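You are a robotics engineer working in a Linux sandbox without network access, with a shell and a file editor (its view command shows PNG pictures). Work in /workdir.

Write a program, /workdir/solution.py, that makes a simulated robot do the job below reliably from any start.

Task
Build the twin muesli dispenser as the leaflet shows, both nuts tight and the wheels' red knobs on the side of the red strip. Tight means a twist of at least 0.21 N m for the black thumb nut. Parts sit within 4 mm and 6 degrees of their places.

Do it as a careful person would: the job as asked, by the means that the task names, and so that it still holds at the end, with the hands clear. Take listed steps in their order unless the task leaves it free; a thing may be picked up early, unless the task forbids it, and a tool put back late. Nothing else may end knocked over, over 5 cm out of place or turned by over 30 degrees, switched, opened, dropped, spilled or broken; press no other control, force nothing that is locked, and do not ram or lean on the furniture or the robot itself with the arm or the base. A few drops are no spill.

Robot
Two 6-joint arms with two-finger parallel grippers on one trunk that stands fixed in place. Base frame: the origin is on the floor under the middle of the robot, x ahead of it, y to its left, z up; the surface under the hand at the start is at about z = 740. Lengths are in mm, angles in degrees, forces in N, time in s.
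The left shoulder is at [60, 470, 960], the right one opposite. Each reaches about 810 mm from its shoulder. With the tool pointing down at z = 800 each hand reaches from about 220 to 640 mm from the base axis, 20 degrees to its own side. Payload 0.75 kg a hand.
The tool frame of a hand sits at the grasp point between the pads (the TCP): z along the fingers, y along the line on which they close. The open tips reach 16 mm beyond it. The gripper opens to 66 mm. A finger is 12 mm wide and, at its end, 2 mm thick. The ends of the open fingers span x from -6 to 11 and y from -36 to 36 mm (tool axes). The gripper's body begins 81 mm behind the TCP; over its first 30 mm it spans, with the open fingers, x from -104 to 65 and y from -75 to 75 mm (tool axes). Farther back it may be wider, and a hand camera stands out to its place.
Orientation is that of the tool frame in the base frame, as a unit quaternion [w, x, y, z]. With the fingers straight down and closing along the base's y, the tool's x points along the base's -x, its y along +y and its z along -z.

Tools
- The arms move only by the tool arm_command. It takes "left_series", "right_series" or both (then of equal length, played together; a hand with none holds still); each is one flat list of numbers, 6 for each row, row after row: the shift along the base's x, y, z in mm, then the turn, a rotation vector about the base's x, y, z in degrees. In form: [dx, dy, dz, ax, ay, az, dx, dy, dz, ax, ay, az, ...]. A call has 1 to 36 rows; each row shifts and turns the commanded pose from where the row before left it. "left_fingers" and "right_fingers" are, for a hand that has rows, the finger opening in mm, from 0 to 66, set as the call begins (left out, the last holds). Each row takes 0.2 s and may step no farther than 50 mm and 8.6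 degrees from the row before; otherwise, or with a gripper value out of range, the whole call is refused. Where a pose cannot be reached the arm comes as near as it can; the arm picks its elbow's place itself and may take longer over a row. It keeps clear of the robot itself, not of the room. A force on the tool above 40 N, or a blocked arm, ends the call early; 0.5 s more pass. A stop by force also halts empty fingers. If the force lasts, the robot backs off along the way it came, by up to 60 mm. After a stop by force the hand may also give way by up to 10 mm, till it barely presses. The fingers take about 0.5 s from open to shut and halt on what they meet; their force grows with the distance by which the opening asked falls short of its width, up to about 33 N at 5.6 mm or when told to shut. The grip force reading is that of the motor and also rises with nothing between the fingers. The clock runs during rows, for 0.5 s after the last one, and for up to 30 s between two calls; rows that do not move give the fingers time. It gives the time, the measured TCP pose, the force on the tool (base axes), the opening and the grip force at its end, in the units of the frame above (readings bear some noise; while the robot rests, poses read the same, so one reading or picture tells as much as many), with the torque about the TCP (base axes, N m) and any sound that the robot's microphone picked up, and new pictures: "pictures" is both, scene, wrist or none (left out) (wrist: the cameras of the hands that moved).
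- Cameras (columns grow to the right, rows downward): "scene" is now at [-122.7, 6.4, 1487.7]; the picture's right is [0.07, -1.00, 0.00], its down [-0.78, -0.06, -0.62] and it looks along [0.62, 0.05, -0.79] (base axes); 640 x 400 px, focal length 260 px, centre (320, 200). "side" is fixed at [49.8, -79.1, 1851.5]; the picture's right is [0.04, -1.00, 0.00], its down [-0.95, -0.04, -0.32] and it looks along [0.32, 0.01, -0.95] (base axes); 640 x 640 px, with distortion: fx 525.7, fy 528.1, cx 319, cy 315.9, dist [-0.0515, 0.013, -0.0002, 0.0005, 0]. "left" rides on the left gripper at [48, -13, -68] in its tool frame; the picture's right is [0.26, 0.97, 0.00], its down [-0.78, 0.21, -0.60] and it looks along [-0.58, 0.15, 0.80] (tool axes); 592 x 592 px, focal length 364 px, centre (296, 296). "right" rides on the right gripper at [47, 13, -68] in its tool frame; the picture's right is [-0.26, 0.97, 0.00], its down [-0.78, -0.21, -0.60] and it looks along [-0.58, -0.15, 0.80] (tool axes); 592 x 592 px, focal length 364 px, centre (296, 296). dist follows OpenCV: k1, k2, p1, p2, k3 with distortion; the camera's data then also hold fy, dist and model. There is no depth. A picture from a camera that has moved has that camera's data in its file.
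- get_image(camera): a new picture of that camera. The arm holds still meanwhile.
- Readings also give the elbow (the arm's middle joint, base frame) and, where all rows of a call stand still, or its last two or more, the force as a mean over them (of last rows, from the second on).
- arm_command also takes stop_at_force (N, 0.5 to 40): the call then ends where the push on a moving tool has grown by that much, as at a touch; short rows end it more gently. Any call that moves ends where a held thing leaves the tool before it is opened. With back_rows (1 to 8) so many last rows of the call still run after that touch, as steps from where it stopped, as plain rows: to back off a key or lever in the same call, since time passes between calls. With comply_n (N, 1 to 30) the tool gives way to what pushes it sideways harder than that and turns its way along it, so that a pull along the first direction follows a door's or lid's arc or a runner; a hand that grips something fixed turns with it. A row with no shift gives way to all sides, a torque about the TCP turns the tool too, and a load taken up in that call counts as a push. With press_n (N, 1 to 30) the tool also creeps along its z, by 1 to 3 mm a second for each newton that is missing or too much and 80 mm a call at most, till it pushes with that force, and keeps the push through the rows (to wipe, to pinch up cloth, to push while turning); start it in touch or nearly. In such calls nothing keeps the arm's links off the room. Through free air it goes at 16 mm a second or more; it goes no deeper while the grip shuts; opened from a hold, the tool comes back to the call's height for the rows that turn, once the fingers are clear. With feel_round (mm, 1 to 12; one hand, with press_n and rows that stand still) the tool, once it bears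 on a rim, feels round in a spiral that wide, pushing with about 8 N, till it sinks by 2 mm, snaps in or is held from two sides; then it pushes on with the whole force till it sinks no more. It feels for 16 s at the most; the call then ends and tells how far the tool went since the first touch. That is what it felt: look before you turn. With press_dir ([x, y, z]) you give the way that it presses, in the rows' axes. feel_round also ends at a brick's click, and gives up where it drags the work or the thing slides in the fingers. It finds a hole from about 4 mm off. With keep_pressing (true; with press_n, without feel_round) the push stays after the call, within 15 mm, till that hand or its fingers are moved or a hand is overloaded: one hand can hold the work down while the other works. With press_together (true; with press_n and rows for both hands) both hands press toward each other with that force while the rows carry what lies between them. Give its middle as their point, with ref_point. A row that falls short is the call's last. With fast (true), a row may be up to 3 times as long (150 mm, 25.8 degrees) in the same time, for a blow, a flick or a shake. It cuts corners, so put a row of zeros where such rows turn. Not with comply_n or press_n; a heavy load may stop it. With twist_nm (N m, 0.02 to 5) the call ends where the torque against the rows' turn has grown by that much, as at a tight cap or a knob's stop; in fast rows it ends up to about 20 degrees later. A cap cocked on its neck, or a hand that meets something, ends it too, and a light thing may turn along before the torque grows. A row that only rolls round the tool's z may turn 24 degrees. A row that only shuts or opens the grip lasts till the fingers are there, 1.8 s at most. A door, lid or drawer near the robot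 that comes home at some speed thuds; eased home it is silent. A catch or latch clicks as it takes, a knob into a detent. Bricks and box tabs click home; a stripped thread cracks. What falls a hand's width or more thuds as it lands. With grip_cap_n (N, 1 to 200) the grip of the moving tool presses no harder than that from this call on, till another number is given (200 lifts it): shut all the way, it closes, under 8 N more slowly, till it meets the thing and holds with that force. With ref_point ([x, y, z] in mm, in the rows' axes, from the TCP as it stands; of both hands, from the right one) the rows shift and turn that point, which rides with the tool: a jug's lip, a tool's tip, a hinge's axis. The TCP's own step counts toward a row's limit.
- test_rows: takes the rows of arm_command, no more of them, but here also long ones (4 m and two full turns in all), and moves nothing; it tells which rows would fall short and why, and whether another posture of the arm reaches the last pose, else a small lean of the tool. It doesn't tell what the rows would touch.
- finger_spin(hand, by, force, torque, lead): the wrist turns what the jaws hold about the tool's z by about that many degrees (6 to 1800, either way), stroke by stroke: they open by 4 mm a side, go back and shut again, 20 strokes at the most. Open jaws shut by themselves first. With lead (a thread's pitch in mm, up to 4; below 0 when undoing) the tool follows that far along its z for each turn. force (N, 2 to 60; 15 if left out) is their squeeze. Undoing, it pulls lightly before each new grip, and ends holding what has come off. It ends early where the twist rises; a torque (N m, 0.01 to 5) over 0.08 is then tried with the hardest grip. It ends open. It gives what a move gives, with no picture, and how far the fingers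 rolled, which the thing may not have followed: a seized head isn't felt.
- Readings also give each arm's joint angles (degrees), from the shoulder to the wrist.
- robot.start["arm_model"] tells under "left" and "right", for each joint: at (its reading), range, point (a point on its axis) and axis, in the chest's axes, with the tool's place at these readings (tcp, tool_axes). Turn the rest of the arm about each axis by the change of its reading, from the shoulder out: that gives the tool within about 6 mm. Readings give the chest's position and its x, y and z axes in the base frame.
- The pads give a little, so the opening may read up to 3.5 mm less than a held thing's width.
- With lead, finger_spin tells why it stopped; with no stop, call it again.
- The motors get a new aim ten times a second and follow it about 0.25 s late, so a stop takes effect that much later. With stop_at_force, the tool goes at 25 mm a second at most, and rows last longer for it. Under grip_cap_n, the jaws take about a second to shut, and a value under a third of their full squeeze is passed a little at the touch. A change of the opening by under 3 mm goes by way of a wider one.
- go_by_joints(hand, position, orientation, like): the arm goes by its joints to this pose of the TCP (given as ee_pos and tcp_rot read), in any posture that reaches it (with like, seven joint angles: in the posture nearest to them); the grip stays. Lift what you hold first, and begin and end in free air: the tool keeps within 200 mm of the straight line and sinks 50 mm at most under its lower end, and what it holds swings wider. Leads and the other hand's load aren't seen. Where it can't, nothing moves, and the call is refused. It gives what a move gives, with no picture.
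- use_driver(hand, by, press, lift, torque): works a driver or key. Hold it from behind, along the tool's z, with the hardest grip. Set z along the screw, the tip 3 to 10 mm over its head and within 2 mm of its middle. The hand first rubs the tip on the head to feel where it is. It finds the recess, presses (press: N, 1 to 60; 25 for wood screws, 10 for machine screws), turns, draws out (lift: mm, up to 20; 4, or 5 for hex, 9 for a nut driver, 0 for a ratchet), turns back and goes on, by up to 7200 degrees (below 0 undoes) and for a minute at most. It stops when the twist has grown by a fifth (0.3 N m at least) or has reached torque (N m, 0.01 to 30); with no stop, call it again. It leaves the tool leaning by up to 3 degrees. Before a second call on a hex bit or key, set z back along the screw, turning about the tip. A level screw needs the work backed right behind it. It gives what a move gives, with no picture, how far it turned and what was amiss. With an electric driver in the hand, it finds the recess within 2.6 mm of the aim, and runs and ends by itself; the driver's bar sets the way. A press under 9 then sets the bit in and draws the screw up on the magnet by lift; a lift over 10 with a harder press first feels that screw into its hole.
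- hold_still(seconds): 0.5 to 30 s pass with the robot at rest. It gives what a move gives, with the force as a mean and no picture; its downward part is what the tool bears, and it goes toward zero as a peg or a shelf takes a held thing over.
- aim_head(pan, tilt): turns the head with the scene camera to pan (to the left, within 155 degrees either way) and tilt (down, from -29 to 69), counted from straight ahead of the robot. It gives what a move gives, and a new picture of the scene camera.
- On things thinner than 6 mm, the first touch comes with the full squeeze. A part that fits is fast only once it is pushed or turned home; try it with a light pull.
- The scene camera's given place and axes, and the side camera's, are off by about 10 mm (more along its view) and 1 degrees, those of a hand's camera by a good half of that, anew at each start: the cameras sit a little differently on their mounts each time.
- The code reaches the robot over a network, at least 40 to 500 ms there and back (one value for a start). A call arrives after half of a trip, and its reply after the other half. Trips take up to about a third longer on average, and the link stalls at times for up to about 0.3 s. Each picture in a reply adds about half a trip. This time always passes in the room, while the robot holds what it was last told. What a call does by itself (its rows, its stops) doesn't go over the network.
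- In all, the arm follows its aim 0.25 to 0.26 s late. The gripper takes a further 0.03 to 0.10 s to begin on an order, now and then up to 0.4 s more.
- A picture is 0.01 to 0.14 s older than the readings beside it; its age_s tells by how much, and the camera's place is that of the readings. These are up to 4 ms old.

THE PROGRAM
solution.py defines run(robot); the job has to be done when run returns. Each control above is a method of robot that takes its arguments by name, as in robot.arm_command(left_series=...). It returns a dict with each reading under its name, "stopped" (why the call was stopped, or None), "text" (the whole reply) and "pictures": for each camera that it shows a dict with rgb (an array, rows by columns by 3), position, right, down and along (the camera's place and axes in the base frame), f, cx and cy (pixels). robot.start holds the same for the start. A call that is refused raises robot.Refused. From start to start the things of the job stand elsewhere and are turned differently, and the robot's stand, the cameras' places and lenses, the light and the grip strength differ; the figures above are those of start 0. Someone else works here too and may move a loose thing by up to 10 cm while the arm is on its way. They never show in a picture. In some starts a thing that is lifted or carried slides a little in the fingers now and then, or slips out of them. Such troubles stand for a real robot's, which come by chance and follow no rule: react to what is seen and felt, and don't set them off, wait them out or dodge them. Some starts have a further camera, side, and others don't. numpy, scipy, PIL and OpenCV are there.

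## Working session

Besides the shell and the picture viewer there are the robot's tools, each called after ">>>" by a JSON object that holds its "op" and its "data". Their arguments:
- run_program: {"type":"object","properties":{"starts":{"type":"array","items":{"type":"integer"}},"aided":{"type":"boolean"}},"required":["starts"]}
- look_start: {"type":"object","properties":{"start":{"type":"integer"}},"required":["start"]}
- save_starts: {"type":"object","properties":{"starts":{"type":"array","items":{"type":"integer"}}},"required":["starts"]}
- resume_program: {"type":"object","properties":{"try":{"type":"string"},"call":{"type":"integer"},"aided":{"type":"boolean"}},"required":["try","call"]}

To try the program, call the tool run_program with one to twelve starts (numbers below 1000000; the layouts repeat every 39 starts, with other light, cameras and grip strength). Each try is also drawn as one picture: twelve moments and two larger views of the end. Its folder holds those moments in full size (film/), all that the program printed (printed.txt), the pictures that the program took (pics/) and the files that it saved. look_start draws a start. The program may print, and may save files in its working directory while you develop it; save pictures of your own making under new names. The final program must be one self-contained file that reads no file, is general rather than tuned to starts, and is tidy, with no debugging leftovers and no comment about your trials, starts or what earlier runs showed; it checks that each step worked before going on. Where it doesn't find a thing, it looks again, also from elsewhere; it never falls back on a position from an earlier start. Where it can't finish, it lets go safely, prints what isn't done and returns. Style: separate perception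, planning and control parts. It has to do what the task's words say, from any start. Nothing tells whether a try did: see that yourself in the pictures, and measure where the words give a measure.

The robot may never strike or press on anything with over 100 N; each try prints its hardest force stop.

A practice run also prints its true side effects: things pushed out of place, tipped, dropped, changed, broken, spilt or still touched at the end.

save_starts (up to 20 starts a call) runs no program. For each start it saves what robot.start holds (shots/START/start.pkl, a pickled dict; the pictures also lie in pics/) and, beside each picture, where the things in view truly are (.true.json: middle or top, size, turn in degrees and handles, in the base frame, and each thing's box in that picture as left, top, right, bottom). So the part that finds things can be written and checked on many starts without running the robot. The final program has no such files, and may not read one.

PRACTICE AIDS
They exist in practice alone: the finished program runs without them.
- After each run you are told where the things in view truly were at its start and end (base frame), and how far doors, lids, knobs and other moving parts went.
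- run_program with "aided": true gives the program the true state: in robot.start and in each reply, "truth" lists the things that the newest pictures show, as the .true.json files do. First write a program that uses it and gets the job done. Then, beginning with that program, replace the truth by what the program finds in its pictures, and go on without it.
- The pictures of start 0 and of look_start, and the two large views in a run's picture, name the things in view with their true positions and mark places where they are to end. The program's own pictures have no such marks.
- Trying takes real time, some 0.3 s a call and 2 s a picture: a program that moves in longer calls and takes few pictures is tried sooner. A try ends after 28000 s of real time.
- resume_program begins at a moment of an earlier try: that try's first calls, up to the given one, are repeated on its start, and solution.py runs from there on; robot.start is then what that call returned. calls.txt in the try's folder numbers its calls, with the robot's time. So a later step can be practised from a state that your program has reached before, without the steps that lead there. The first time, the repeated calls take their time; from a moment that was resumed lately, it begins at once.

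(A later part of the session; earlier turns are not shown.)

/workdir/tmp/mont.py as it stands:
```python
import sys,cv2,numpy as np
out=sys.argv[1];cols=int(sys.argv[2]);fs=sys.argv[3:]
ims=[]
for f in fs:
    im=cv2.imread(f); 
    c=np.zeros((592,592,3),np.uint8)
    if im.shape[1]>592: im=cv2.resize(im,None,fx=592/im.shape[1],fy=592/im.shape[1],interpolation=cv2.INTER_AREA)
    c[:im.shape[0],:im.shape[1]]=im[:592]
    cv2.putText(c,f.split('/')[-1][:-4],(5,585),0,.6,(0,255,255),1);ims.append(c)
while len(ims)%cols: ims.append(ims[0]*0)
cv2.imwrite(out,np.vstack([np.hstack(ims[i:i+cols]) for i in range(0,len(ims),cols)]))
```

```bash
cd /workdir && for s in 22 20 4; do echo "=== $s"; grep -v "joints allow a turn" runs/009_start$s/log.txt | awk '/PICK nut/{f=1} /PICK chamber/{f=0} f' | sed -E 's/look (.) (\*?[a-z]{3} [0-9.\/]+) .*(off|togo|inhand)\[/look \1 \2 \3[/' | cut -c1-330 | grep -v togo; grep finger_spin runs/009_start$s/log.txt | cut -c1-500; done
```

```text
=== 22
[106 332s] PICK nut left [537.4  35.4 748.4] tilt 20 drop 0.0 q [-43.8  52.3  56.4   3.5  48.5  -2.4]
[112 344s]  look l *nut 0.73/66/4 inhand[ 2.5  0.4  1.1  0.6  2.3 -0.4] true dz -0 tilt 1 F[-0.  3. -2.] op 29.1  0.4s
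[112 344s] PLACE nut [404.3 101.4 843.6]  cost 4.5
[113 349s]  look l *nut 0.73/66/1 inhand[ 2.6  0.3  0.9  0.6  2.4 -0.4] true dz -0 tilt 2 F[-1.  1. -0.] op 29.1  0.5s
[114 351s]  look l *nut 0.75/66/0 inhand[ 2.6  0.3  0.8  0.5  2.4 -0.4] true dz 0 tilt 2 F[ 2. -3.  1.] op 29.1  0.4s
[115 353s]  look l *nut 0.71/66/0 inhand[ 2.6  0.3  0.8  0.5  2.5 -0.4] true dz -0 tilt 2 F[ 0. -1.  1.] op 29.1  0.4s
[116 355s]  look l *nut 0.71/66/0 inhand[ 2.6  0.3  0.8  0.6  2.5 -0.4] true dz 0 tilt 2 F[ 2. -2.  1.] op 29.1  0.3s
[117 357s]  look l *nut 0.71/66/0 inhand[ 2.7  0.3  0.8  0.6  2.6 -0.4] true dz -0 tilt 2 F[ 0.  0. -2.] op 29.1  0.2s
[118 359s]  look l *nut 0.71/66/0 inhand[ 2.7  0.3  0.7  0.6  2.6 -0.4] true dz -0 tilt 2 F[ 1. -2. -1.] op 29.1  0.3s
[119 361s]  look l *nut 0.69/67/2 inhand[ 2.7  0.3  0.8  0.6  2.9 -0.4] true dz 0 tilt 1 F[-1.  0.  1.] op 29.1  0.3s
[120 381s] TEXT finger_spin {'hand': 'left', 'by': 1440, 'lead': 1.25, 'torque': 0.3} fingers rolled: 180.0 / strokes: 2 / stopped: the grip shut on nothing | stopped: the grip shut on nothing
[121 383s]  look l bas 0.79/118/1 yok 0.67/123/5  F[ 1. -2.  1.] op 0.1  0.7s
[122 386s] TEXT finger_spin {'hand': 'left', 'by': 1440, 'lead': 1.25, 'torque': 0.3} fingers rolled: 0.0 / strokes: 0 / stopped: the jaws are shut, and hold nothing | stopped: the jaws are shut, and hold nothing
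[123 387s]  look l bas 0.80/118/0 yok 0.76/123/3  F[ 1. -1.  1.] op 0.1  0.8s
[124 390s] TEXT finger_spin {'hand': 'left', 'by': 1440, 'lead': 1.25, 'torque': 0.3} fingers rolled: 0.0 / strokes: 0 / stopped: the jaws are shut, and hold nothing | stopped: the jaws are shut, and hold nothing
[125 391s]  look l bas 0.80/118/0 yok 0.79/124/4  F[-0.  2.  1.] op 0.1  0.8s
[126 394s] TEXT finger_spin {'hand': 'left', 'by': 1440, 'lead': 1.25, 'torque': 0.3} fingers rolled: 0.0 / strokes: 0 / stopped: the jaws are shut, and hold nothing | stopped: the jaws are shut, and hold nothing
[127 396s]  look l bas 0.80/119/0 yok 0.80/124/3  F[-1.  1.  1.] op 0.1  1.2s
[128 399s] TEXT finger_spin {'hand': 'left', 'by': 1440, 'lead': 1.25, 'torque': 0.3} fingers rolled: 0.0 / strokes: 0 / stopped: the jaws are shut, and hold nothing | stopped: the jaws are shut, and hold nothing
[129 400s]  look l bas 0.80/118/0 yok 0.79/124/3  F[-1.  1. -0.] op 0.1  0.6s
[131 405s]  look l bas 0.75/152/2 yok 0.84/157/4  F[ 2. -4.  1.] op 47.9  0.7s
[131 405s] PLACED nut [ 0.2  0.2 18.1 -0.1 -0.   0.1]
[135 429s]  look r nut 0.64/88/0 bas 0.79/63/6  F[ 2.  1. -0.] op 48.3  0.3s
[135 429s] PICK nut right [ 448.4 -285.9  748.4] tilt -0 drop 0.0 q [  24.6   26.6  101.1    1.    50.2 -132. ]
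[139 438s]  look r *nut 0.73/64/3 inhand[ 0.3 -0.1  0.1  0.3 -0.7 -0.1] true dz 0 tilt 0 F[-1.  0. -1.] op 28.5  0.4s
[139 438s] PLACE nut [ 413.8 -168.5  843.6]  cost 1.5
[140 446s]  look r *nut 0.70/64/0 inhand[ 0.3 -0.1  0.2  0.2 -0.7 -0.1] true dz 0 tilt 1 F[ 2.  2. -1.] op 28.5  0.6s
[141 448s]  look r *nut 0.68/64/0 inhand[ 0.3 -0.1  0.3  0.3 -0.7 -0.1] true dz 1 tilt 1 F[ 1.  0. -1.] op 28.5  0.5s
[142 450s]  look r *nut 0.71/64/0 inhand[ 0.3 -0.1  0.3  0.3 -0.7 -0.1] true dz 1 tilt 1 F[ 0.  1. -0.] op 28.5  0.4s
[143 452s]  look r *nut 0.71/64/0 inhand[ 0.3 -0.1  0.3  0.4 -0.8 -0.1] true dz 0 tilt 1 F[-2. -2. -1.] op 28.5  0.4s
[144 480s] TEXT finger_spin {'hand': 'right', 'by': 1440, 'lead': 1.25, 'torque': 0.3} fingers rolled: 113.0 / strokes: 5 / stopped: the arm has no room for the strokes | stopped: the arm has no room for the strokes
[145 482s]  look r bas 0.87/28/1 yok 0.81/72/3 nut 0.66/67/4  F[4. 2. 0.] op 29.1  0.4s
[146 519s] TEXT finger_spin {'hand': 'right', 'by': 1440, 'lead': 1.25, 'torque': 0.3} fingers rolled: 0.0 / strokes: 0 / stopped: the grip shut on nothing | stopped: the grip shut on nothing
[147 520s]  look r bas 0.91/39/3 nut 0.71/68/0  F[2. 0. 4.] op 44.6  0.6s
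[148 522s] TEXT finger_spin {'hand': 'right', 'by': 1440, 'lead': 1.25, 'torque': 0.3} fingers rolled: 0.0 / strokes: 0 / stopped: the jaws are shut, and hold nothing | stopped: the jaws are shut, and hold nothing
[149 524s]  look r bas 0.89/39/4 nut 0.71/68/0  F[2. 0. 3.] op 44.4  0.5s
[150 525s] TEXT finger_spin {'hand': 'right', 'by': 1440, 'lead': 1.25, 'torque': 0.3} fingers rolled: 0.0 / strokes: 0 / stopped: the jaws are shut, and hold nothing | stopped: the jaws are shut, and hold nothing
[151 527s]  look r bas 0.91/41/2 nut 0.69/69/0  F[2. 1. 5.] op 44.7  0.4s
[152 530s] TEXT finger_spin {'hand': 'right', 'by': 1440, 'lead': 1.25, 'torque': 0.3} fingers rolled: 0.0 / strokes: 0 / stopped: the jaws are shut, and hold nothing | stopped: the jaws are shut, and hold nothing
[153 531s]  look r bas 0.92/28/0 nut 0.72/67/1  F[-6. -4.  4.] op 40.4  0.9s
[155 536s]  look r bas 0.85/65/1 yok 0.86/116/19 nut 0.70/91/9  F[2. 1. 0.] op 47.3  0.4s
[155 536s] PLACED nut [ 0.1 -0.5  8.3 -1.1  0.9  1.7]
[158 548s]  look l bas 0.86/216/1 cha 0.87/347/1 yok 0.64/188/11 hop 0.53/192/1 hop 0.70/204/2 cha 0.81/211/1 lid 0.69/31/0  F[ 2. -0.  0.] op 65.9  0.7s
[120 381s] TEXT finger_spin {'hand': 'left', 'by': 1440, 'lead': 1.25, 'torque': 0.3} fingers rolled: 180.0 / strokes: 2 / stopped: the grip shut on nothing | stopped: the grip shut on nothing
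[122 386s] TEXT finger_spin {'hand': 'left', 'by': 1440, 'lead': 1.25, 'torque': 0.3} fingers rolled: 0.0 / strokes: 0 / stopped: the jaws are shut, and hold nothing | stopped: the jaws are shut, and hold nothing
[124 390s] TEXT finger_spin {'hand': 'left', 'by': 1440, 'lead': 1.25, 'torque': 0.3} fingers rolled: 0.0 / strokes: 0 / stopped: the jaws are shut, and hold nothing | stopped: the jaws are shut, and hold nothing
[126 394s] TEXT finger_spin {'hand': 'left', 'by': 1440, 'lead': 1.25, 'torque': 0.3} fingers rolled: 0.0 / strokes: 0 / stopped: the jaws are shut, and hold nothing | stopped: the jaws are shut, and hold nothing
[128 399s] TEXT finger_spin {'hand': 'left', 'by': 1440, 'lead': 1.25, 'torque': 0.3} fingers rolled: 0.0 / strokes: 0 / stopped: the jaws are shut, and hold nothing | stopped: the jaws are shut, and hold nothing
[144 480s] TEXT finger_spin {'hand': 'right', 'by': 1440, 'lead': 1.25, 'torque': 0.3} fingers rolled: 113.0 / strokes: 5 / stopped: the arm has no room for the strokes | stopped: the arm has no room for the strokes
[146 519s] TEXT finger_spin {'hand': 'right', 'by': 1440, 'lead': 1.25, 'torque': 0.3} fingers rolled: 0.0 / strokes: 0 / stopped: the grip shut on nothing | stopped: the grip shut on nothing
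[148 522s] TEXT finger_spin {'hand': 'right', 'by': 1440, 'lead': 1.25, 'torque': 0.3} fingers rolled: 0.0 / strokes: 0 / stopped: the jaws are shut, and hold nothing | stopped: the jaws are shut, and hold nothing
[150 525s] TEXT finger_spin {'hand': 'right', 'by': 1440, 'lead': 1.25, 'torque': 0.3} fingers rolled: 0.0 / strokes: 0 / stopped: the jaws are shut, and hold nothing | stopped: the jaws are shut, and hold nothing
[152 530s] TEXT finger_spin {'hand': 'right', 'by': 1440, 'lead': 1.25, 'torque': 0.3} fingers rolled: 0.0 / strokes: 0 / stopped: the jaws are shut, and hold nothing | stopped: the jaws are shut, and hold nothing
=== 20
[108 330s] PICK nut left [378.9 445.6 748.3] tilt -0 drop 0.0 q [ -3.6  13.3 124.4  -1.6  42.4  -1.9]
[112 339s]  look l *nut 0.67/66/1 inhand[ 0.6  0.2 -0.3 -0.4 -1.   0.3] true dz 1 tilt 1 F[ 1.  0. -1.] op 28.3  0.5s
[112 339s] PLACE nut [469.  160.6 843.8]  cost 0.9
[113 344s]  look l *nut 0.69/66/0 inhand[ 0.5  0.2 -0.3 -0.5 -1.1  0.2] true dz 0 tilt 1 F[-5.  2. -2.] op 28.3  0.6s
[114 347s]  look l *nut 0.68/66/0 inhand[ 0.5  0.2 -0.3 -0.6 -1.1  0.2] true dz 1 tilt 2 F[-2.  1. -3.] op 28.3  0.5s
[115 349s]  look l *nut 0.70/66/0 inhand[ 0.5  0.2 -0.2 -0.6 -1.1  0.2] true dz 0 tilt 1 F[-2.  1. -2.] op 28.3  0.4s
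[116 351s]  look l *nut 0.68/66/0 inhand[ 0.5  0.2 -0.2 -0.7 -1.1  0.2] true dz 1 tilt 1 F[ 4. -4. -0.] op 28.3  0.4s
[117 353s]  look l *nut 0.70/66/0 inhand[ 0.5  0.2 -0.2 -0.7 -1.2  0.2] true dz 0 tilt 1 F[ 3. -3.  0.] op 28.3  0.4s
[118 355s]  look l *nut 0.70/66/0 inhand[ 0.5  0.2 -0.2 -0.7 -1.2  0.2] true dz 1 tilt 1 F[ 2. -2. -0.] op 28.3  0.5s
[119 357s]  look l *nut 0.70/66/0 inhand[ 0.5  0.2 -0.2 -0.7 -1.2  0.2] true dz 1 tilt 1 F[ 0. -1. -1.] op 28.3  0.5s
[120 360s]  look l *nut 0.70/66/0 inhand[ 0.5  0.2 -0.2 -0.7 -1.2  0.2] true dz 1 tilt 1 F[-4.  3. -2.] op 28.3  0.4s
[121 457s] TEXT finger_spin {'hand': 'left', 'by': 1440, 'lead': 1.25, 'torque': 0.3} fingers rolled: 374.0 / strokes: 6 | stopped: None
[122 459s]  look l bas 0.83/101/4 cup 0.63/58/3 yok 0.86/87/8 whe 0.78/106/6 nut 0.65/91/5  F[-1.  0.  2.] op 66.1  0.8s
[123 525s] TEXT finger_spin {'hand': 'left', 'by': 1440, 'lead': 1.25, 'torque': 0.3} fingers rolled: 198.0 / strokes: 4 | stopped: None
[124 527s]  look l bas 0.82/86/4 cup 0.59/54/4 yok 0.91/85/2 whe 0.79/109/1 nut 0.65/92/0  F[ 4. -3. -1.] op 66.1  0.4s
[125 587s] TEXT finger_spin {'hand': 'left', 'by': 1440, 'lead': 1.25, 'torque': 0.3} fingers rolled: 462.0 / strokes: 6 | stopped: None
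[126 588s]  look l bas 0.83/87/2 cup 0.69/59/1 yok 0.88/86/16 whe 0.79/116/5 nut 0.69/91/3  F[ 3. -2. -0.] op 63.1  0.6s
[127 637s] TEXT finger_spin {'hand': 'left', 'by': 1440, 'lead': 1.25, 'torque': 0.3} fingers rolled: 119.0 / strokes: 5 / stopped: the arm has no room for the strokes | stopped: the arm has no room for the strokes
[128 638s]  look l bas 0.79/69/3 cup 0.75/42/3 whe 0.79/112/2 yok 0.87/77/9 nut 0.65/62/0  F[-1.  1. -1.] op 28.8  0.8s
[129 696s] TEXT finger_spin {'hand': 'left', 'by': 1440, 'lead': 1.25, 'torque': 0.3} fingers rolled: 170.0 / strokes: 2 / stopped: the grip shut on nothing | stopped: the grip shut on nothing
[130 698s]  look l bas 0.71/130/1 cha 0.77/161/0 pil 0.86/16/0 nut 0.68/76/1 whe 0.82/48/1  F[2. 2. 1.] op 45.7  1.1s
[132 703s]  look l bas 0.68/140/0 yok 0.92/170/11 cup 0.75/24/0 cha 0.92/86/1 whe 0.82/48/0  F[-3.  1. -2.] op 48.4  1.0s
[132 703s] PLACED nut [-6.6 -7.8  3.1  0.3  1.9 -0.6]
[135 717s]  look r nut 0.71/86/1 bas 0.52/58/0 whe 0.75/49/1 pil 0.98/34/0 cha 0.93/16/0  F[ 3.  2. -1.] op 47.5  0.5s
[135 717s] PICK nut right [ 397.6 -180.   748.3] tilt -0 drop 0.0 q [41.5 30.2 94.7 -1.9 54.1 32.8]
[139 727s]  look r *nut 0.68/66/1 inhand[ 0.1  0.1  0.5  0.4 -1.   0. ] true dz 0 tilt 0 F[ 1.  1. -2.] op 27.6  0.8s
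[139 727s] PLACE nut [ 469.6 -109.4  843.7]  cost 1.2
[140 732s]  look r *nut 0.64/67/0 inhand[ 0.1  0.1  0.5  0.5 -1.1  0. ] true dz 0 tilt 1 F[ 5.  4. -1.] op 27.6  0.4s
[141 734s]  look r *nut 0.67/67/0 inhand[ 0.1  0.1  0.5  0.5 -1.1  0. ] true dz 1 tilt 1 F[8. 6. 0.] op 27.6  0.2s
[142 736s]  look r *nut 0.66/66/0 inhand[ 0.1  0.   0.5  0.4 -1.1  0. ] true dz 1 tilt 1 F[2. 1. 1.] op 27.6  0.2s
[143 738s]  look r *nut 0.66/66/0 inhand[ 0.1  0.   0.5  0.4 -1.2  0. ] true dz 0 tilt 1 F[ 2.  3. -1.] op 27.6  0.2s
[144 740s]  look r *nut 0.66/66/0 inhand[ 0.1  0.   0.6  0.4 -1.2  0. ] true dz 0 tilt 1 F[-1. -2. -2.] op 27.6  0.3s
[145 742s]  look r *nut 0.68/66/0 inhand[ 0.1  0.   0.6  0.4 -1.2  0. ] true dz 0 tilt 1 F[7. 7. 1.] op 27.6  0.3s
[146 743s]  look r *nut 0.66/66/0 inhand[ 0.1  0.   0.6  0.3 -1.2  0. ] true dz 1 tilt 2 F[-2. -2. -1.] op 27.6  0.2s
[147 746s]  look r *nut 0.66/66/0 inhand[ 0.1  0.   0.6  0.3 -1.2  0. ] true dz 1 tilt 1 F[-6. -6. -2.] op 27.6  0.3s
[148 765s] TEXT finger_spin {'hand': 'right', 'by': 1440, 'lead': 1.25, 'torque': 0.3} fingers rolled: 120.0 / strokes: 2 / stopped: the grip shut on nothing | stopped: the grip shut on nothing
[149 767s]  look r bas 0.75/27/4 yok 0.71/62/4  F[-1. -1.  1.] op 0.1  0.6s
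[150 770s] TEXT finger_spin {'hand': 'right', 'by': 1440, 'lead': 1.25, 'torque': 0.3} fingers rolled: 0.0 / strokes: 0 / stopped: the jaws are shut, and hold nothing | stopped: the jaws are shut, and hold nothing
[151 771s]  look r bas 0.77/26/1 yok 0.70/62/1  F[-1. -0. -0.] op 0.1  0.5s
[152 774s] TEXT finger_spin {'hand': 'right', 'by': 1440, 'lead': 1.25, 'torque': 0.3} fingers rolled: 0.0 / strokes: 0 / stopped: the jaws are shut, and hold nothing | stopped: the jaws are shut, and hold nothing
[153 775s]  look r bas 0.77/26/1 yok 0.70/62/1  F[-0. -1. -0.] op 0.1  0.5s
[154 778s] TEXT finger_spin {'hand': 'right', 'by': 1440, 'lead': 1.25, 'torque': 0.3} fingers rolled: 0.0 / strokes: 0 / stopped: the jaws are shut, and hold nothing | stopped: the jaws are shut, and hold nothing
[155 779s]  look r bas 0.76/26/0 yok 0.72/62/1  F[ 0. -0.  0.] op 0.1  0.6s
[156 782s] TEXT finger_spin {'hand': 'right', 'by': 1440, 'lead': 1.25, 'torque': 0.3} fingers rolled: 0.0 / strokes: 0 / stopped: the jaws are shut, and hold nothing | stopped: the jaws are shut, and hold nothing
[157 783s]  look r bas 0.77/26/1 yok 0.70/62/0  F[ 1.  0. -1.] op 0.1  0.3s
[159 787s]  look r bas 0.96/22/1 yok 0.76/82/5 cha 0.87/165/1 lid 0.73/160/2 whe 0.76/124/2  F[8. 6. 2.] op 47.9  0.7s
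[159 787s] PLACED nut [-0.8  0.7 18.8  0.1 -0.2 -0. ]
[162 800s]  look l cha 0.90/332/3  F[ 8. -6.  0.] op 66.2  0.4s
[121 457s] TEXT finger_spin {'hand': 'left', 'by': 1440, 'lead': 1.25, 'torque': 0.3} fingers rolled: 374.0 / strokes: 6 | stopped: None
[123 525s] TEXT finger_spin {'hand': 'left', 'by': 1440, 'lead': 1.25, 'torque': 0.3} fingers rolled: 198.0 / strokes: 4 | stopped: None
[125 587s] TEXT finger_spin {'hand': 'left', 'by': 1440, 'lead': 1.25, 'torque': 0.3} fingers rolled: 462.0 / strokes: 6 | stopped: None
[127 637s] TEXT finger_spin {'hand': 'left', 'by': 1440, 'lead': 1.25, 'torque': 0.3} fingers rolled: 119.0 / strokes: 5 / stopped: the arm has no room for the strokes | stopped: the arm has no room for the strokes
[129 696s] TEXT finger_spin {'hand': 'left', 'by': 1440, 'lead': 1.25, 'torque': 0.3} fingers rolled: 170.0 / strokes: 2 / stopped: the grip shut on nothing | stopped: the grip shut on nothing
[148 765s] TEXT finger_spin {'hand': 'right', 'by': 1440, 'lead': 1.25, 'torque': 0.3} fingers rolled: 120.0 / strokes: 2 / stopped: the grip shut on nothing | stopped: the grip shut on nothing
[150 770s] TEXT finger_spin {'hand': 'right', 'by': 1440, 'lead': 1.25, 'torque': 0.3} fingers rolled: 0.0 / strokes: 0 / stopped: the jaws are shut, and hold nothing | stopped: the jaws are shut, and hold nothing
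[152 774s] TEXT finger_spin {'hand': 'right', 'by': 1440, 'lead': 1.25, 'torque': 0.3} fingers rolled: 0.0 / strokes: 0 / stopped: the jaws are shut, and hold nothing | stopped: the jaws are shut, and hold nothing
[154 778s] TEXT finger_spin {'hand': 'right', 'by': 1440, 'lead': 1.25, 'torque': 0.3} fingers rolled: 0.0 / strokes: 0 / stopped: the jaws are shut, and hold nothing | stopped: the jaws are shut, and hold nothing
[156 782s] TEXT finger_spin {'hand': 'right', 'by': 1440, 'lead': 1.25, 'torque': 0.3} fingers rolled: 0.0 / strokes: 0 / stopped: the jaws are shut, and hold nothing | stopped: the jaws are shut, and hold nothing
=== 4
[101 316s] PICK nut left [481.8 238.5 748.5] tilt -0 drop 0.0 q [ -27.5   35.    86.4   -1.1   61.3 -115.3]
[106 327s]  look l *nut 0.68/68/1 inhand[ 0.6  0.  -0.4 -0.7 -0.4  0.1] true dz -0 tilt 1 F[ 3. -2. -1.] op 28.9  0.3s
[106 327s] PLACE nut [441.  158.2 843.7]  cost 1.4
[107 333s]  look l *nut 0.69/68/0 inhand[ 0.6  0.  -0.4 -0.9 -0.5  0.1] true dz 0 tilt 1 F[-0. -0. -2.] op 28.9  0.6s
[108 336s]  look l *nut 0.69/68/0 inhand[ 0.6  0.  -0.4 -0.9 -0.5  0.1] true dz 1 tilt 1 F[ 2. -2. -1.] op 28.9  0.3s
[109 338s]  look l *nut 0.70/68/0 inhand[ 0.6  0.  -0.4 -1.  -0.5  0.1] true dz 0 tilt 1 F[-2.  2. -2.] op 28.9  0.5s
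[110 341s]  look l *nut 0.70/68/0 inhand[ 0.6  0.  -0.4 -1.  -0.5  0.1] true dz -0 tilt 1 F[-2.  2. -2.] op 28.9  0.5s
[111 414s] TEXT finger_spin {'hand': 'left', 'by': 1440, 'lead': 1.25, 'torque': 0.3} fingers rolled: 352.0 / strokes: 5 | stopped: None
[112 415s]  look l bas 0.82/48/2 cup 0.84/37/2 yok 0.84/71/15 whe 0.96/48/3 nut 0.60/91/4  F[ 4. -0.  4.] op 65.4  0.9s
[113 478s] TEXT finger_spin {'hand': 'left', 'by': 1440, 'lead': 1.25, 'torque': 0.3} fingers rolled: 112.0 / strokes: 6 | stopped: None
[114 479s]  look l bas 0.81/70/1 cup 0.67/50/1 yok 0.84/80/6 whe 0.76/142/1 nut 0.67/91/3  F[ 0.  0. -2.] op 60.0  0.9s
[115 552s] TEXT finger_spin {'hand': 'left', 'by': 1440, 'lead': 1.25, 'torque': 0.3} fingers rolled: 356.0 / strokes: 7 / stopped: the twist at the wrist rose to the torque asked for | stopped: the twist at the wrist rose to the torque asked for
[116 553s]  look l bas 0.85/94/6 yok 0.91/88/12 nut 0.66/91/1 pil 0.96/18/4 whe 0.72/58/3 cha 0.84/30/2  F[-1.  1.  0.] op 42.1  0.7s
[117 583s] TEXT finger_spin {'hand': 'left', 'by': 1440, 'lead': 1.25, 'torque': 0.3} fingers rolled: 53.0 / strokes: 4 / stopped: the arm has no room for the strokes | stopped: the arm has no room for the strokes
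[118 584s]  look l bas 0.84/39/1 cup 0.83/39/2 whe 0.79/125/1 yok 0.85/73/10 nut 0.77/55/1  F[ 4. -4. -0.] op 28.0  0.8s
[119 662s] TEXT finger_spin {'hand': 'left', 'by': 1440, 'lead': 1.25, 'torque': 0.3} fingers rolled: 170.0 / strokes: 2 / stopped: the grip shut on nothing | stopped: the grip shut on nothing
[120 663s]  look l whe 0.72/61/0  F[3. 0. 1.] op 0.1  0.5s
[122 668s]  look l bas 0.52/194/4 whe 0.81/161/6 cup 0.53/23/0 nut 0.68/90/19 whe 0.77/109/1 cha 0.89/69/8 hop 0.82/65/0 lid 0.88/65/0  F[-0.  1. -0.] op 48.3  0.9s
[122 668s] PLACED nut [-7.6 -0.   3.7 -1.8  0.8 -0.3]
[125 685s]  look r bas 0.69/196/24 cha 0.87/180/11 cup 0.65/78/0 nut 0.71/85/6  F[ 2.  0. -2.] op 48.3  0.5s
[125 685s] PICK nut right [ 470.4 -332.9  748.5] tilt -0 drop 0.0 q [ 18.9  27.9  98.4   1.6  55.6 -68.9]
[131 698s]  look r *nut 0.70/68/9 inhand[ 0.1  0.1  0.1  1.3 -0.  -0. ] true dz 0 tilt 2 F[ 4.  1. -0.] op 29.1  0.5s
[131 698s] PLACE nut [ 445.2 -111.7  843.7]  cost 1.2
[132 705s]  look r *nut 0.71/68/1 inhand[ 0.   0.1  0.2  1.6 -0.2 -0. ] true dz 2 tilt 1 F[ 1.  0. -1.] op 29.1  0.4s
[133 707s]  look r *nut 0.71/68/0 inhand[ 0.   0.   0.2  1.8 -0.3 -0. ] true dz 1 tilt 1 F[1. 1. 0.] op 29.1  0.2s
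[134 709s]  look r *nut 0.70/68/0 inhand[-0.   0.   0.2  1.8 -0.4 -0. ] true dz 2 tilt 1 F[ 2.  2. -1.] op 29.1  0.3s
[135 711s]  look r *nut 0.72/68/0 inhand[-0.   0.   0.3  1.9 -0.5 -0. ] true dz 2 tilt 1 F[6. 5. 0.] op 29.1  0.3s
[136 713s]  look r *nut 0.70/68/0 inhand[-0.  -0.   0.3  1.9 -0.5 -0. ] true dz 2 tilt 1 F[ 0.  0. -1.] op 29.1  0.2s
[137 715s]  look r *nut 0.72/68/0 inhand[-0.  -0.   0.3  1.9 -0.5 -0.1] true dz 2 tilt 1 F[ 1.  2. -1.] op 29.1  0.2s
[138 716s]  look r *nut 0.73/68/0 inhand[-0.  -0.   0.3  2.  -0.6 -0.1] true dz 2 tilt 1 F[ 1.  2. -1.] op 29.0  0.2s
[139 718s]  look r *nut 0.71/68/0 inhand[-0.1 -0.   0.3  2.  -0.6 -0.1] true dz 2 tilt 2 F[-1. -1.  2.] op 29.0  0.2s
[140 740s] TEXT finger_spin {'hand': 'right', 'by': 1440, 'lead': 1.25, 'torque': 0.3} heard: thud / fingers rolled: 130.0 / strokes: 2 / stopped: the grip shut on nothing | stopped: the grip shut on nothing
[141 741s]  look r bas 0.73/18/1 yok 0.63/29/2  F[2. 1. 0.] op 0.2  0.6s
[142 744s] TEXT finger_spin {'hand': 'right', 'by': 1440, 'lead': 1.25, 'torque': 0.3} fingers rolled: 0.0 / strokes: 0 / stopped: the jaws are shut, and hold nothing | stopped: the jaws are shut, and hold nothing
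[143 745s]  look r bas 0.78/18/0 yok 0.69/29/2  F[2. 1. 0.] op 0.2  0.5s
[144 748s] TEXT finger_spin {'hand': 'right', 'by': 1440, 'lead': 1.25, 'torque': 0.3} fingers rolled: 0.0 / strokes: 0 / stopped: the jaws are shut, and hold nothing | stopped: the jaws are shut, and hold nothing
[145 749s]  look r bas 0.82/18/0 yok 0.73/29/2  F[0. 0. 1.] op 0.2  0.3s
[146 752s] TEXT finger_spin {'hand': 'right', 'by': 1440, 'lead': 1.25, 'torque': 0.3} fingers rolled: 0.0 / strokes: 0 / stopped: the jaws are shut, and hold nothing | stopped: the jaws are shut, and hold nothing
[147 753s]  look r bas 0.86/18/0 yok 0.79/29/1  F[0. 0. 0.] op 0.2  0.2s
[148 756s] TEXT finger_spin {'hand': 'right', 'by': 1440, 'lead': 1.25, 'torque': 0.3} fingers rolled: 0.0 / strokes: 0 / stopped: the jaws are shut, and hold nothing | stopped: the jaws are shut, and hold nothing
[149 757s]  look r bas 0.88/18/0 yok 0.82/29/1  F[1. 0. 1.] op 0.2  0.3s
[151 762s]  look r hop 0.73/409/21 bas 0.55/52/1 lid 0.81/127/2 yok 0.64/45/2 cha 0.89/101/1 whe 0.92/18/0  F[-6. -4. -3.] op 47.9  0.8s
[151 762s] PLACED nut [-0.2 -0.4 16.2 -0.2 -0.2 -0.1]
[154 774s]  look l cha 0.87/315/1 hop 0.78/188/1 cha 0.83/210/3  F[ 4. -1.  0.] op 66.1  0.4s
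[111 414s] TEXT finger_spin {'hand': 'left', 'by': 1440, 'lead': 1.25, 'torque': 0.3} fingers rolled: 352.0 / strokes: 5 | stopped: None
[113 478s] TEXT finger_spin {'hand': 'left', 'by': 1440, 'lead': 1.25, 'torque': 0.3} fingers rolled: 112.0 / strokes: 6 | stopped: None
[115 552s] TEXT finger_spin {'hand': 'left', 'by': 1440, 'lead': 1.25, 'torque': 0.3} fingers rolled: 356.0 / strokes: 7 / stopped: the twist at the wrist rose to the torque asked for | stopped: the twist at the wrist rose to the torque asked for
[117 583s] TEXT finger_spin {'hand': 'left', 'by': 1440, 'lead': 1.25, 'torque': 0.3} fingers rolled: 53.0 / strokes: 4 / stopped: the arm has no room for the strokes | stopped: the arm has no room for the strokes
[119 662s] TEXT finger_spin {'hand': 'left', 'by': 1440, 'lead': 1.25, 'torque': 0.3} fingers rolled: 170.0 / strokes: 2 / stopped: the grip shut on nothing | stopped: the grip shut on nothing
[140 740s] TEXT finger_spin {'hand': 'right', 'by': 1440, 'lead': 1.25, 'torque': 0.3} heard: thud / fingers rolled: 130.0 / strokes: 2 / stopped: the grip shut on nothing | stopped: the grip shut on nothing
[142 744s] TEXT finger_spin {'hand': 'right', 'by': 1440, 'lead': 1.25, 'torque': 0.3} fingers rolled: 0.0 / strokes: 0 / stopped: the jaws are shut, and hold nothing | stopped: the jaws are shut, and hold nothing
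[144 748s] TEXT finger_spin {'hand': 'right', 'by': 1440, 'lead': 1.25, 'torque': 0.3} fingers rolled: 0.0 / strokes: 0 / stopped: the jaws are shut, and hold nothing | stopped: the jaws are shut, and hold nothing
[146 752s] TEXT finger_spin {'hand': 'right', 'by': 1440, 'lead': 1.25, 'torque': 0.3} fingers rolled: 0.0 / strokes: 0 / stopped: the jaws are shut, and hold nothing | stopped: the jaws are shut, and hold nothing
[148 756s] TEXT finger_spin {'hand': 'right', 'by': 1440, 'lead': 1.25, 'torque': 0.3} fingers rolled: 0.0 / strokes: 0 / stopped: the jaws are shut, and hold nothing | stopped: the jaws are shut, and hold nothing
```

```bash
cd /workdir && ls runs/009_start4 | head -20; ls runs/009_start4/pics | head; for s in 22 20 4; do echo "=== $s"; grep -v "joints allow a turn" runs/009_start$s/log.txt | awk '/PICK nut/{f=1} /PICK chamber/{f=0} f' | grep -E "off\[|PLACE" | sed -E 's/look (.) (\*?[a-z]{3} [0-9.\/]+) .*(off\[[^]]*\]).*(F\[[^]]*\]).*/look \1 \2 \3 \4/' | cut -c1-200 ; done; cat runs/009_start4/printed.txt | tail -30; sed -n 105,125p runs/009_start4/calls.txt | cut -c1-400
```

```text
calls.txt
film
film.png
log.txt
o006.jpg
o008.jpg
o009.jpg
o011.jpg
o012.jpg
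o013.jpg
o014.jpg
o015.jpg
o016.jpg
o018.jpg
o019.jpg
o020.jpg
o021.jpg
o022.jpg
o023.jpg
o024.jpg
000_left.json
000_left.png
000_right.json
000_right.png
000_scene.json
000_scene.png
000_side.json
000_side.png
006_scene.json
006_scene.png
=== 22
[112 344s] PLACE nut [404.3 101.4 843.6]  cost 4.5
[113 349s]  look l *nut 0.73/66/1 off[ 0.8 -1.  39.3 -0.4  0.1  0.1] F[-1.  1. -0.]
[114 351s]  look l *nut 0.75/66/0 off[ 1.6 -0.8 26.8 -0.1 -0.3  0.1] F[ 2. -3.  1.]
[115 353s]  look l *nut 0.71/66/0 off[-0.2 -0.4 22.1 -0.1 -0.  -0.1] F[ 0. -1.  1.]
[116 355s]  look l *nut 0.71/66/0 off[-0.4  0.4 21.7  0.1  0.1  0. ] F[ 2. -2.  1.]
[117 357s]  look l *nut 0.71/66/0 off[-0.1  0.5 19.1  0.3  0.1 -0.2] F[ 0.  0. -2.]
[118 359s]  look l *nut 0.71/66/0 off[ 0.1 -0.1 20.1  0.1  0.  -0.1] F[ 1. -2. -1.]
[119 361s]  look l *nut 0.69/67/2 off[-0.1 -0.5 17.7 -0.2  0.1 -0.1] F[-1.  0.  1.]
[131 405s] PLACED nut [ 0.2  0.2 18.1 -0.1 -0.   0.1]
[139 438s] PLACE nut [ 413.8 -168.5  843.6]  cost 1.5
[140 446s]  look r *nut 0.70/64/0 off[ 0.5  0.8 35.5  0.3 -0.   0. ] F[ 2.  2. -1.]
[141 448s]  look r *nut 0.68/64/0 off[-0.2  0.  27.  -0.1 -0.  -0. ] F[ 1.  0. -1.]
[142 450s]  look r *nut 0.71/64/0 off[-0.2  0.  22.   0.  -0.1 -0.1] F[ 0.  1. -0.]
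[143 452s]  look r *nut 0.71/64/0 off[ 0.  -1.2 13.7 -0.1 -0.1 -0. ] F[-2. -2. -1.]
[155 536s] PLACED nut [ 0.1 -0.5  8.3 -1.1  0.9  1.7]
=== 20
[112 339s] PLACE nut [469.  160.6 843.8]  cost 0.9
[113 344s]  look l *nut 0.69/66/0 off[-2.5 -1.5 36.5 -0.3  0.3 -0.2] F[-5.  2. -2.]
[114 347s]  look l *nut 0.68/66/0 off[ 1.   0.6 25.7  0.3  0.1 -0.1] F[-2.  1. -3.]
[115 349s]  look l *nut 0.70/66/0 off[ 0.7 -0.6 23.4 -0.3 -0.2 -0. ] F[-2.  1. -2.]
[116 351s]  look l *nut 0.68/66/0 off[ 0.9  1.1 20.2  0.3 -0.1 -0. ] F[ 4. -4. -0.]
[117 353s]  look l *nut 0.70/66/0 off[ 0.3  0.3 21.4  0.  -0.2  0. ] F[ 3. -3.  0.]
[118 355s]  look l *nut 0.70/66/0 off[ 0.6 -0.3 23.6 -0.  -0.2  0. ] F[ 2. -2. -0.]
[119 357s]  look l *nut 0.70/66/0 off[ 0.1 -0.2 20.4 -0.  -0.1  0. ] F[ 0. -1. -1.]
[120 360s]  look l *nut 0.70/66/0 off[-0.3  0.6 14.9 -0.1  0.   0. ] F[-4.  3. -2.]
[132 703s] PLACED nut [-6.6 -7.8  3.1  0.3  1.9 -0.6]
[139 727s] PLACE nut [ 469.6 -109.4  843.7]  cost 1.2
[140 732s]  look r *nut 0.64/67/0 off[ 0.6  0.5 33.6 -0.2 -0.   0.1] F[ 5.  4. -1.]
[141 734s]  look r *nut 0.67/67/0 off[ 0.7 -0.4 26.  -0.  -0.3  0.1] F[8. 6. 0.]
[142 736s]  look r *nut 0.66/66/0 off[-0.6 -1.1 25.2 -0.1  0.  -0.1] F[2. 1. 1.]
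[143 738s]  look r *nut 0.66/66/0 off[-0.2 -0.3 19.5 -0.1  0.1  0. ] F[ 2.  3. -1.]
[144 740s]  look r *nut 0.66/66/0 off[-0.3 -0.3 22.4  0.  -0.1 -0. ] F[-1. -2. -2.]
[145 742s]  look r *nut 0.68/66/0 off[ 0.6  0.4 20.5  0.1 -0.1  0. ] F[7. 7. 1.]
[146 743s]  look r *nut 0.66/66/0 off[-1.4 -1.4 18.7 -0.2  0.3  0. ] F[-2. -2. -1.]
[147 746s]  look r *nut 0.66/66/0 off[ 0.5  0.7 18.8  0.2 -0.1  0. ] F[-6. -6. -2.]
[159 787s] PLACED nut [-0.8  0.7 18.8  0.1 -0.2 -0. ]
=== 4
[106 327s] PLACE nut [441.  158.2 843.7]  cost 1.4
[107 333s]  look l *nut 0.69/68/0 off[-0.2  2.7 31.7  0.5  0.2  0.3] F[-0. -0. -2.]
[108 336s]  look l *nut 0.69/68/0 off[ 0.2  0.3 27.2  0.  -0.1 -0.1] F[ 2. -2. -1.]
[109 338s]  look l *nut 0.70/68/0 off[ 0.   0.  23.5  0.   0.  -0.1] F[-2.  2. -2.]
[110 341s]  look l *nut 0.70/68/0 off[ 0.  -0.3 14.9 -0.  -0.1  0. ] F[-2.  2. -2.]
[122 668s] PLACED nut [-7.6 -0.   3.7 -1.8  0.8 -0.3]
[131 698s] PLACE nut [ 445.2 -111.7  843.7]  cost 1.2
[132 705s]  look r *nut 0.71/68/1 off[ 0.3 -0.6 32.2 -0.4 -0.2 -0.1] F[ 1.  0. -1.]
[133 707s]  look r *nut 0.71/68/0 off[ 0.5  0.8 26.5 -0.2 -0.2 -0.1] F[1. 1. 0.]
[134 709s]  look r *nut 0.70/68/0 off[ 1.3 -0.  22.1  0.1 -0.2 -0.1] F[ 2.  2. -1.]
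[135 711s]  look r *nut 0.72/68/0 off[-0.3  0.3 22.7  0.  -0.3 -0.1] F[6. 5. 0.]
[136 713s]  look r *nut 0.70/68/0 off[-0.5  1.5 23.2  0.3 -0.2 -0.1] F[ 0.  0. -1.]
[137 715s]  look r *nut 0.72/68/0 off[ 0.   0.7 23.   0.2 -0.2  0.2] F[ 1.  2. -1.]
[138 716s]  look r *nut 0.73/68/0 off[-0.2  0.1 18.9 -0.1  0.1 -0.1] F[ 1.  2. -1.]
[139 718s]  look r *nut 0.71/68/0 off[-0.3 -0.6 16.3 -0.  -0.  -0.1] F[-1. -1.  2.]
[151 762s] PLACED nut [-0.2 -0.4 16.2 -0.2 -0.2 -0.1]
EXC Setback('the chamber does not go in')
calls 195 sim 874 real 1479 cpu 131
105 324.7 s arm_command
106 327.1 s arm_command
107 333.4 s arm_command
108 335.8 s arm_command
109 337.9 s arm_command
110 340.9 s arm_command
111 413.6 s finger_spin
112 415.0 s arm_command
113 477.9 s finger_spin
114 479.3 s arm_command
115 551.7 s finger_spin
116 553.1 s arm_command
117 582.6 s finger_spin
118 584.0 s arm_command
119 661.8 s finger_spin
120 663.1 s arm_command
121 665.2 s arm_command
122 667.8 s arm_command
123 675.5 s go_by_joints
124 680.5 s arm_command
125 685.1 s arm_command
```

```bash
cd /workdir && python tmp/mont.py tmp/m.png 3 runs/009_start4/o110.jpg runs/009_start4/o112.jpg runs/009_start4/o114.jpg runs/009_start4/o116.jpg runs/009_start4/o118.jpg runs/009_start4/o122.jpg
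```

```text
(no output)
```

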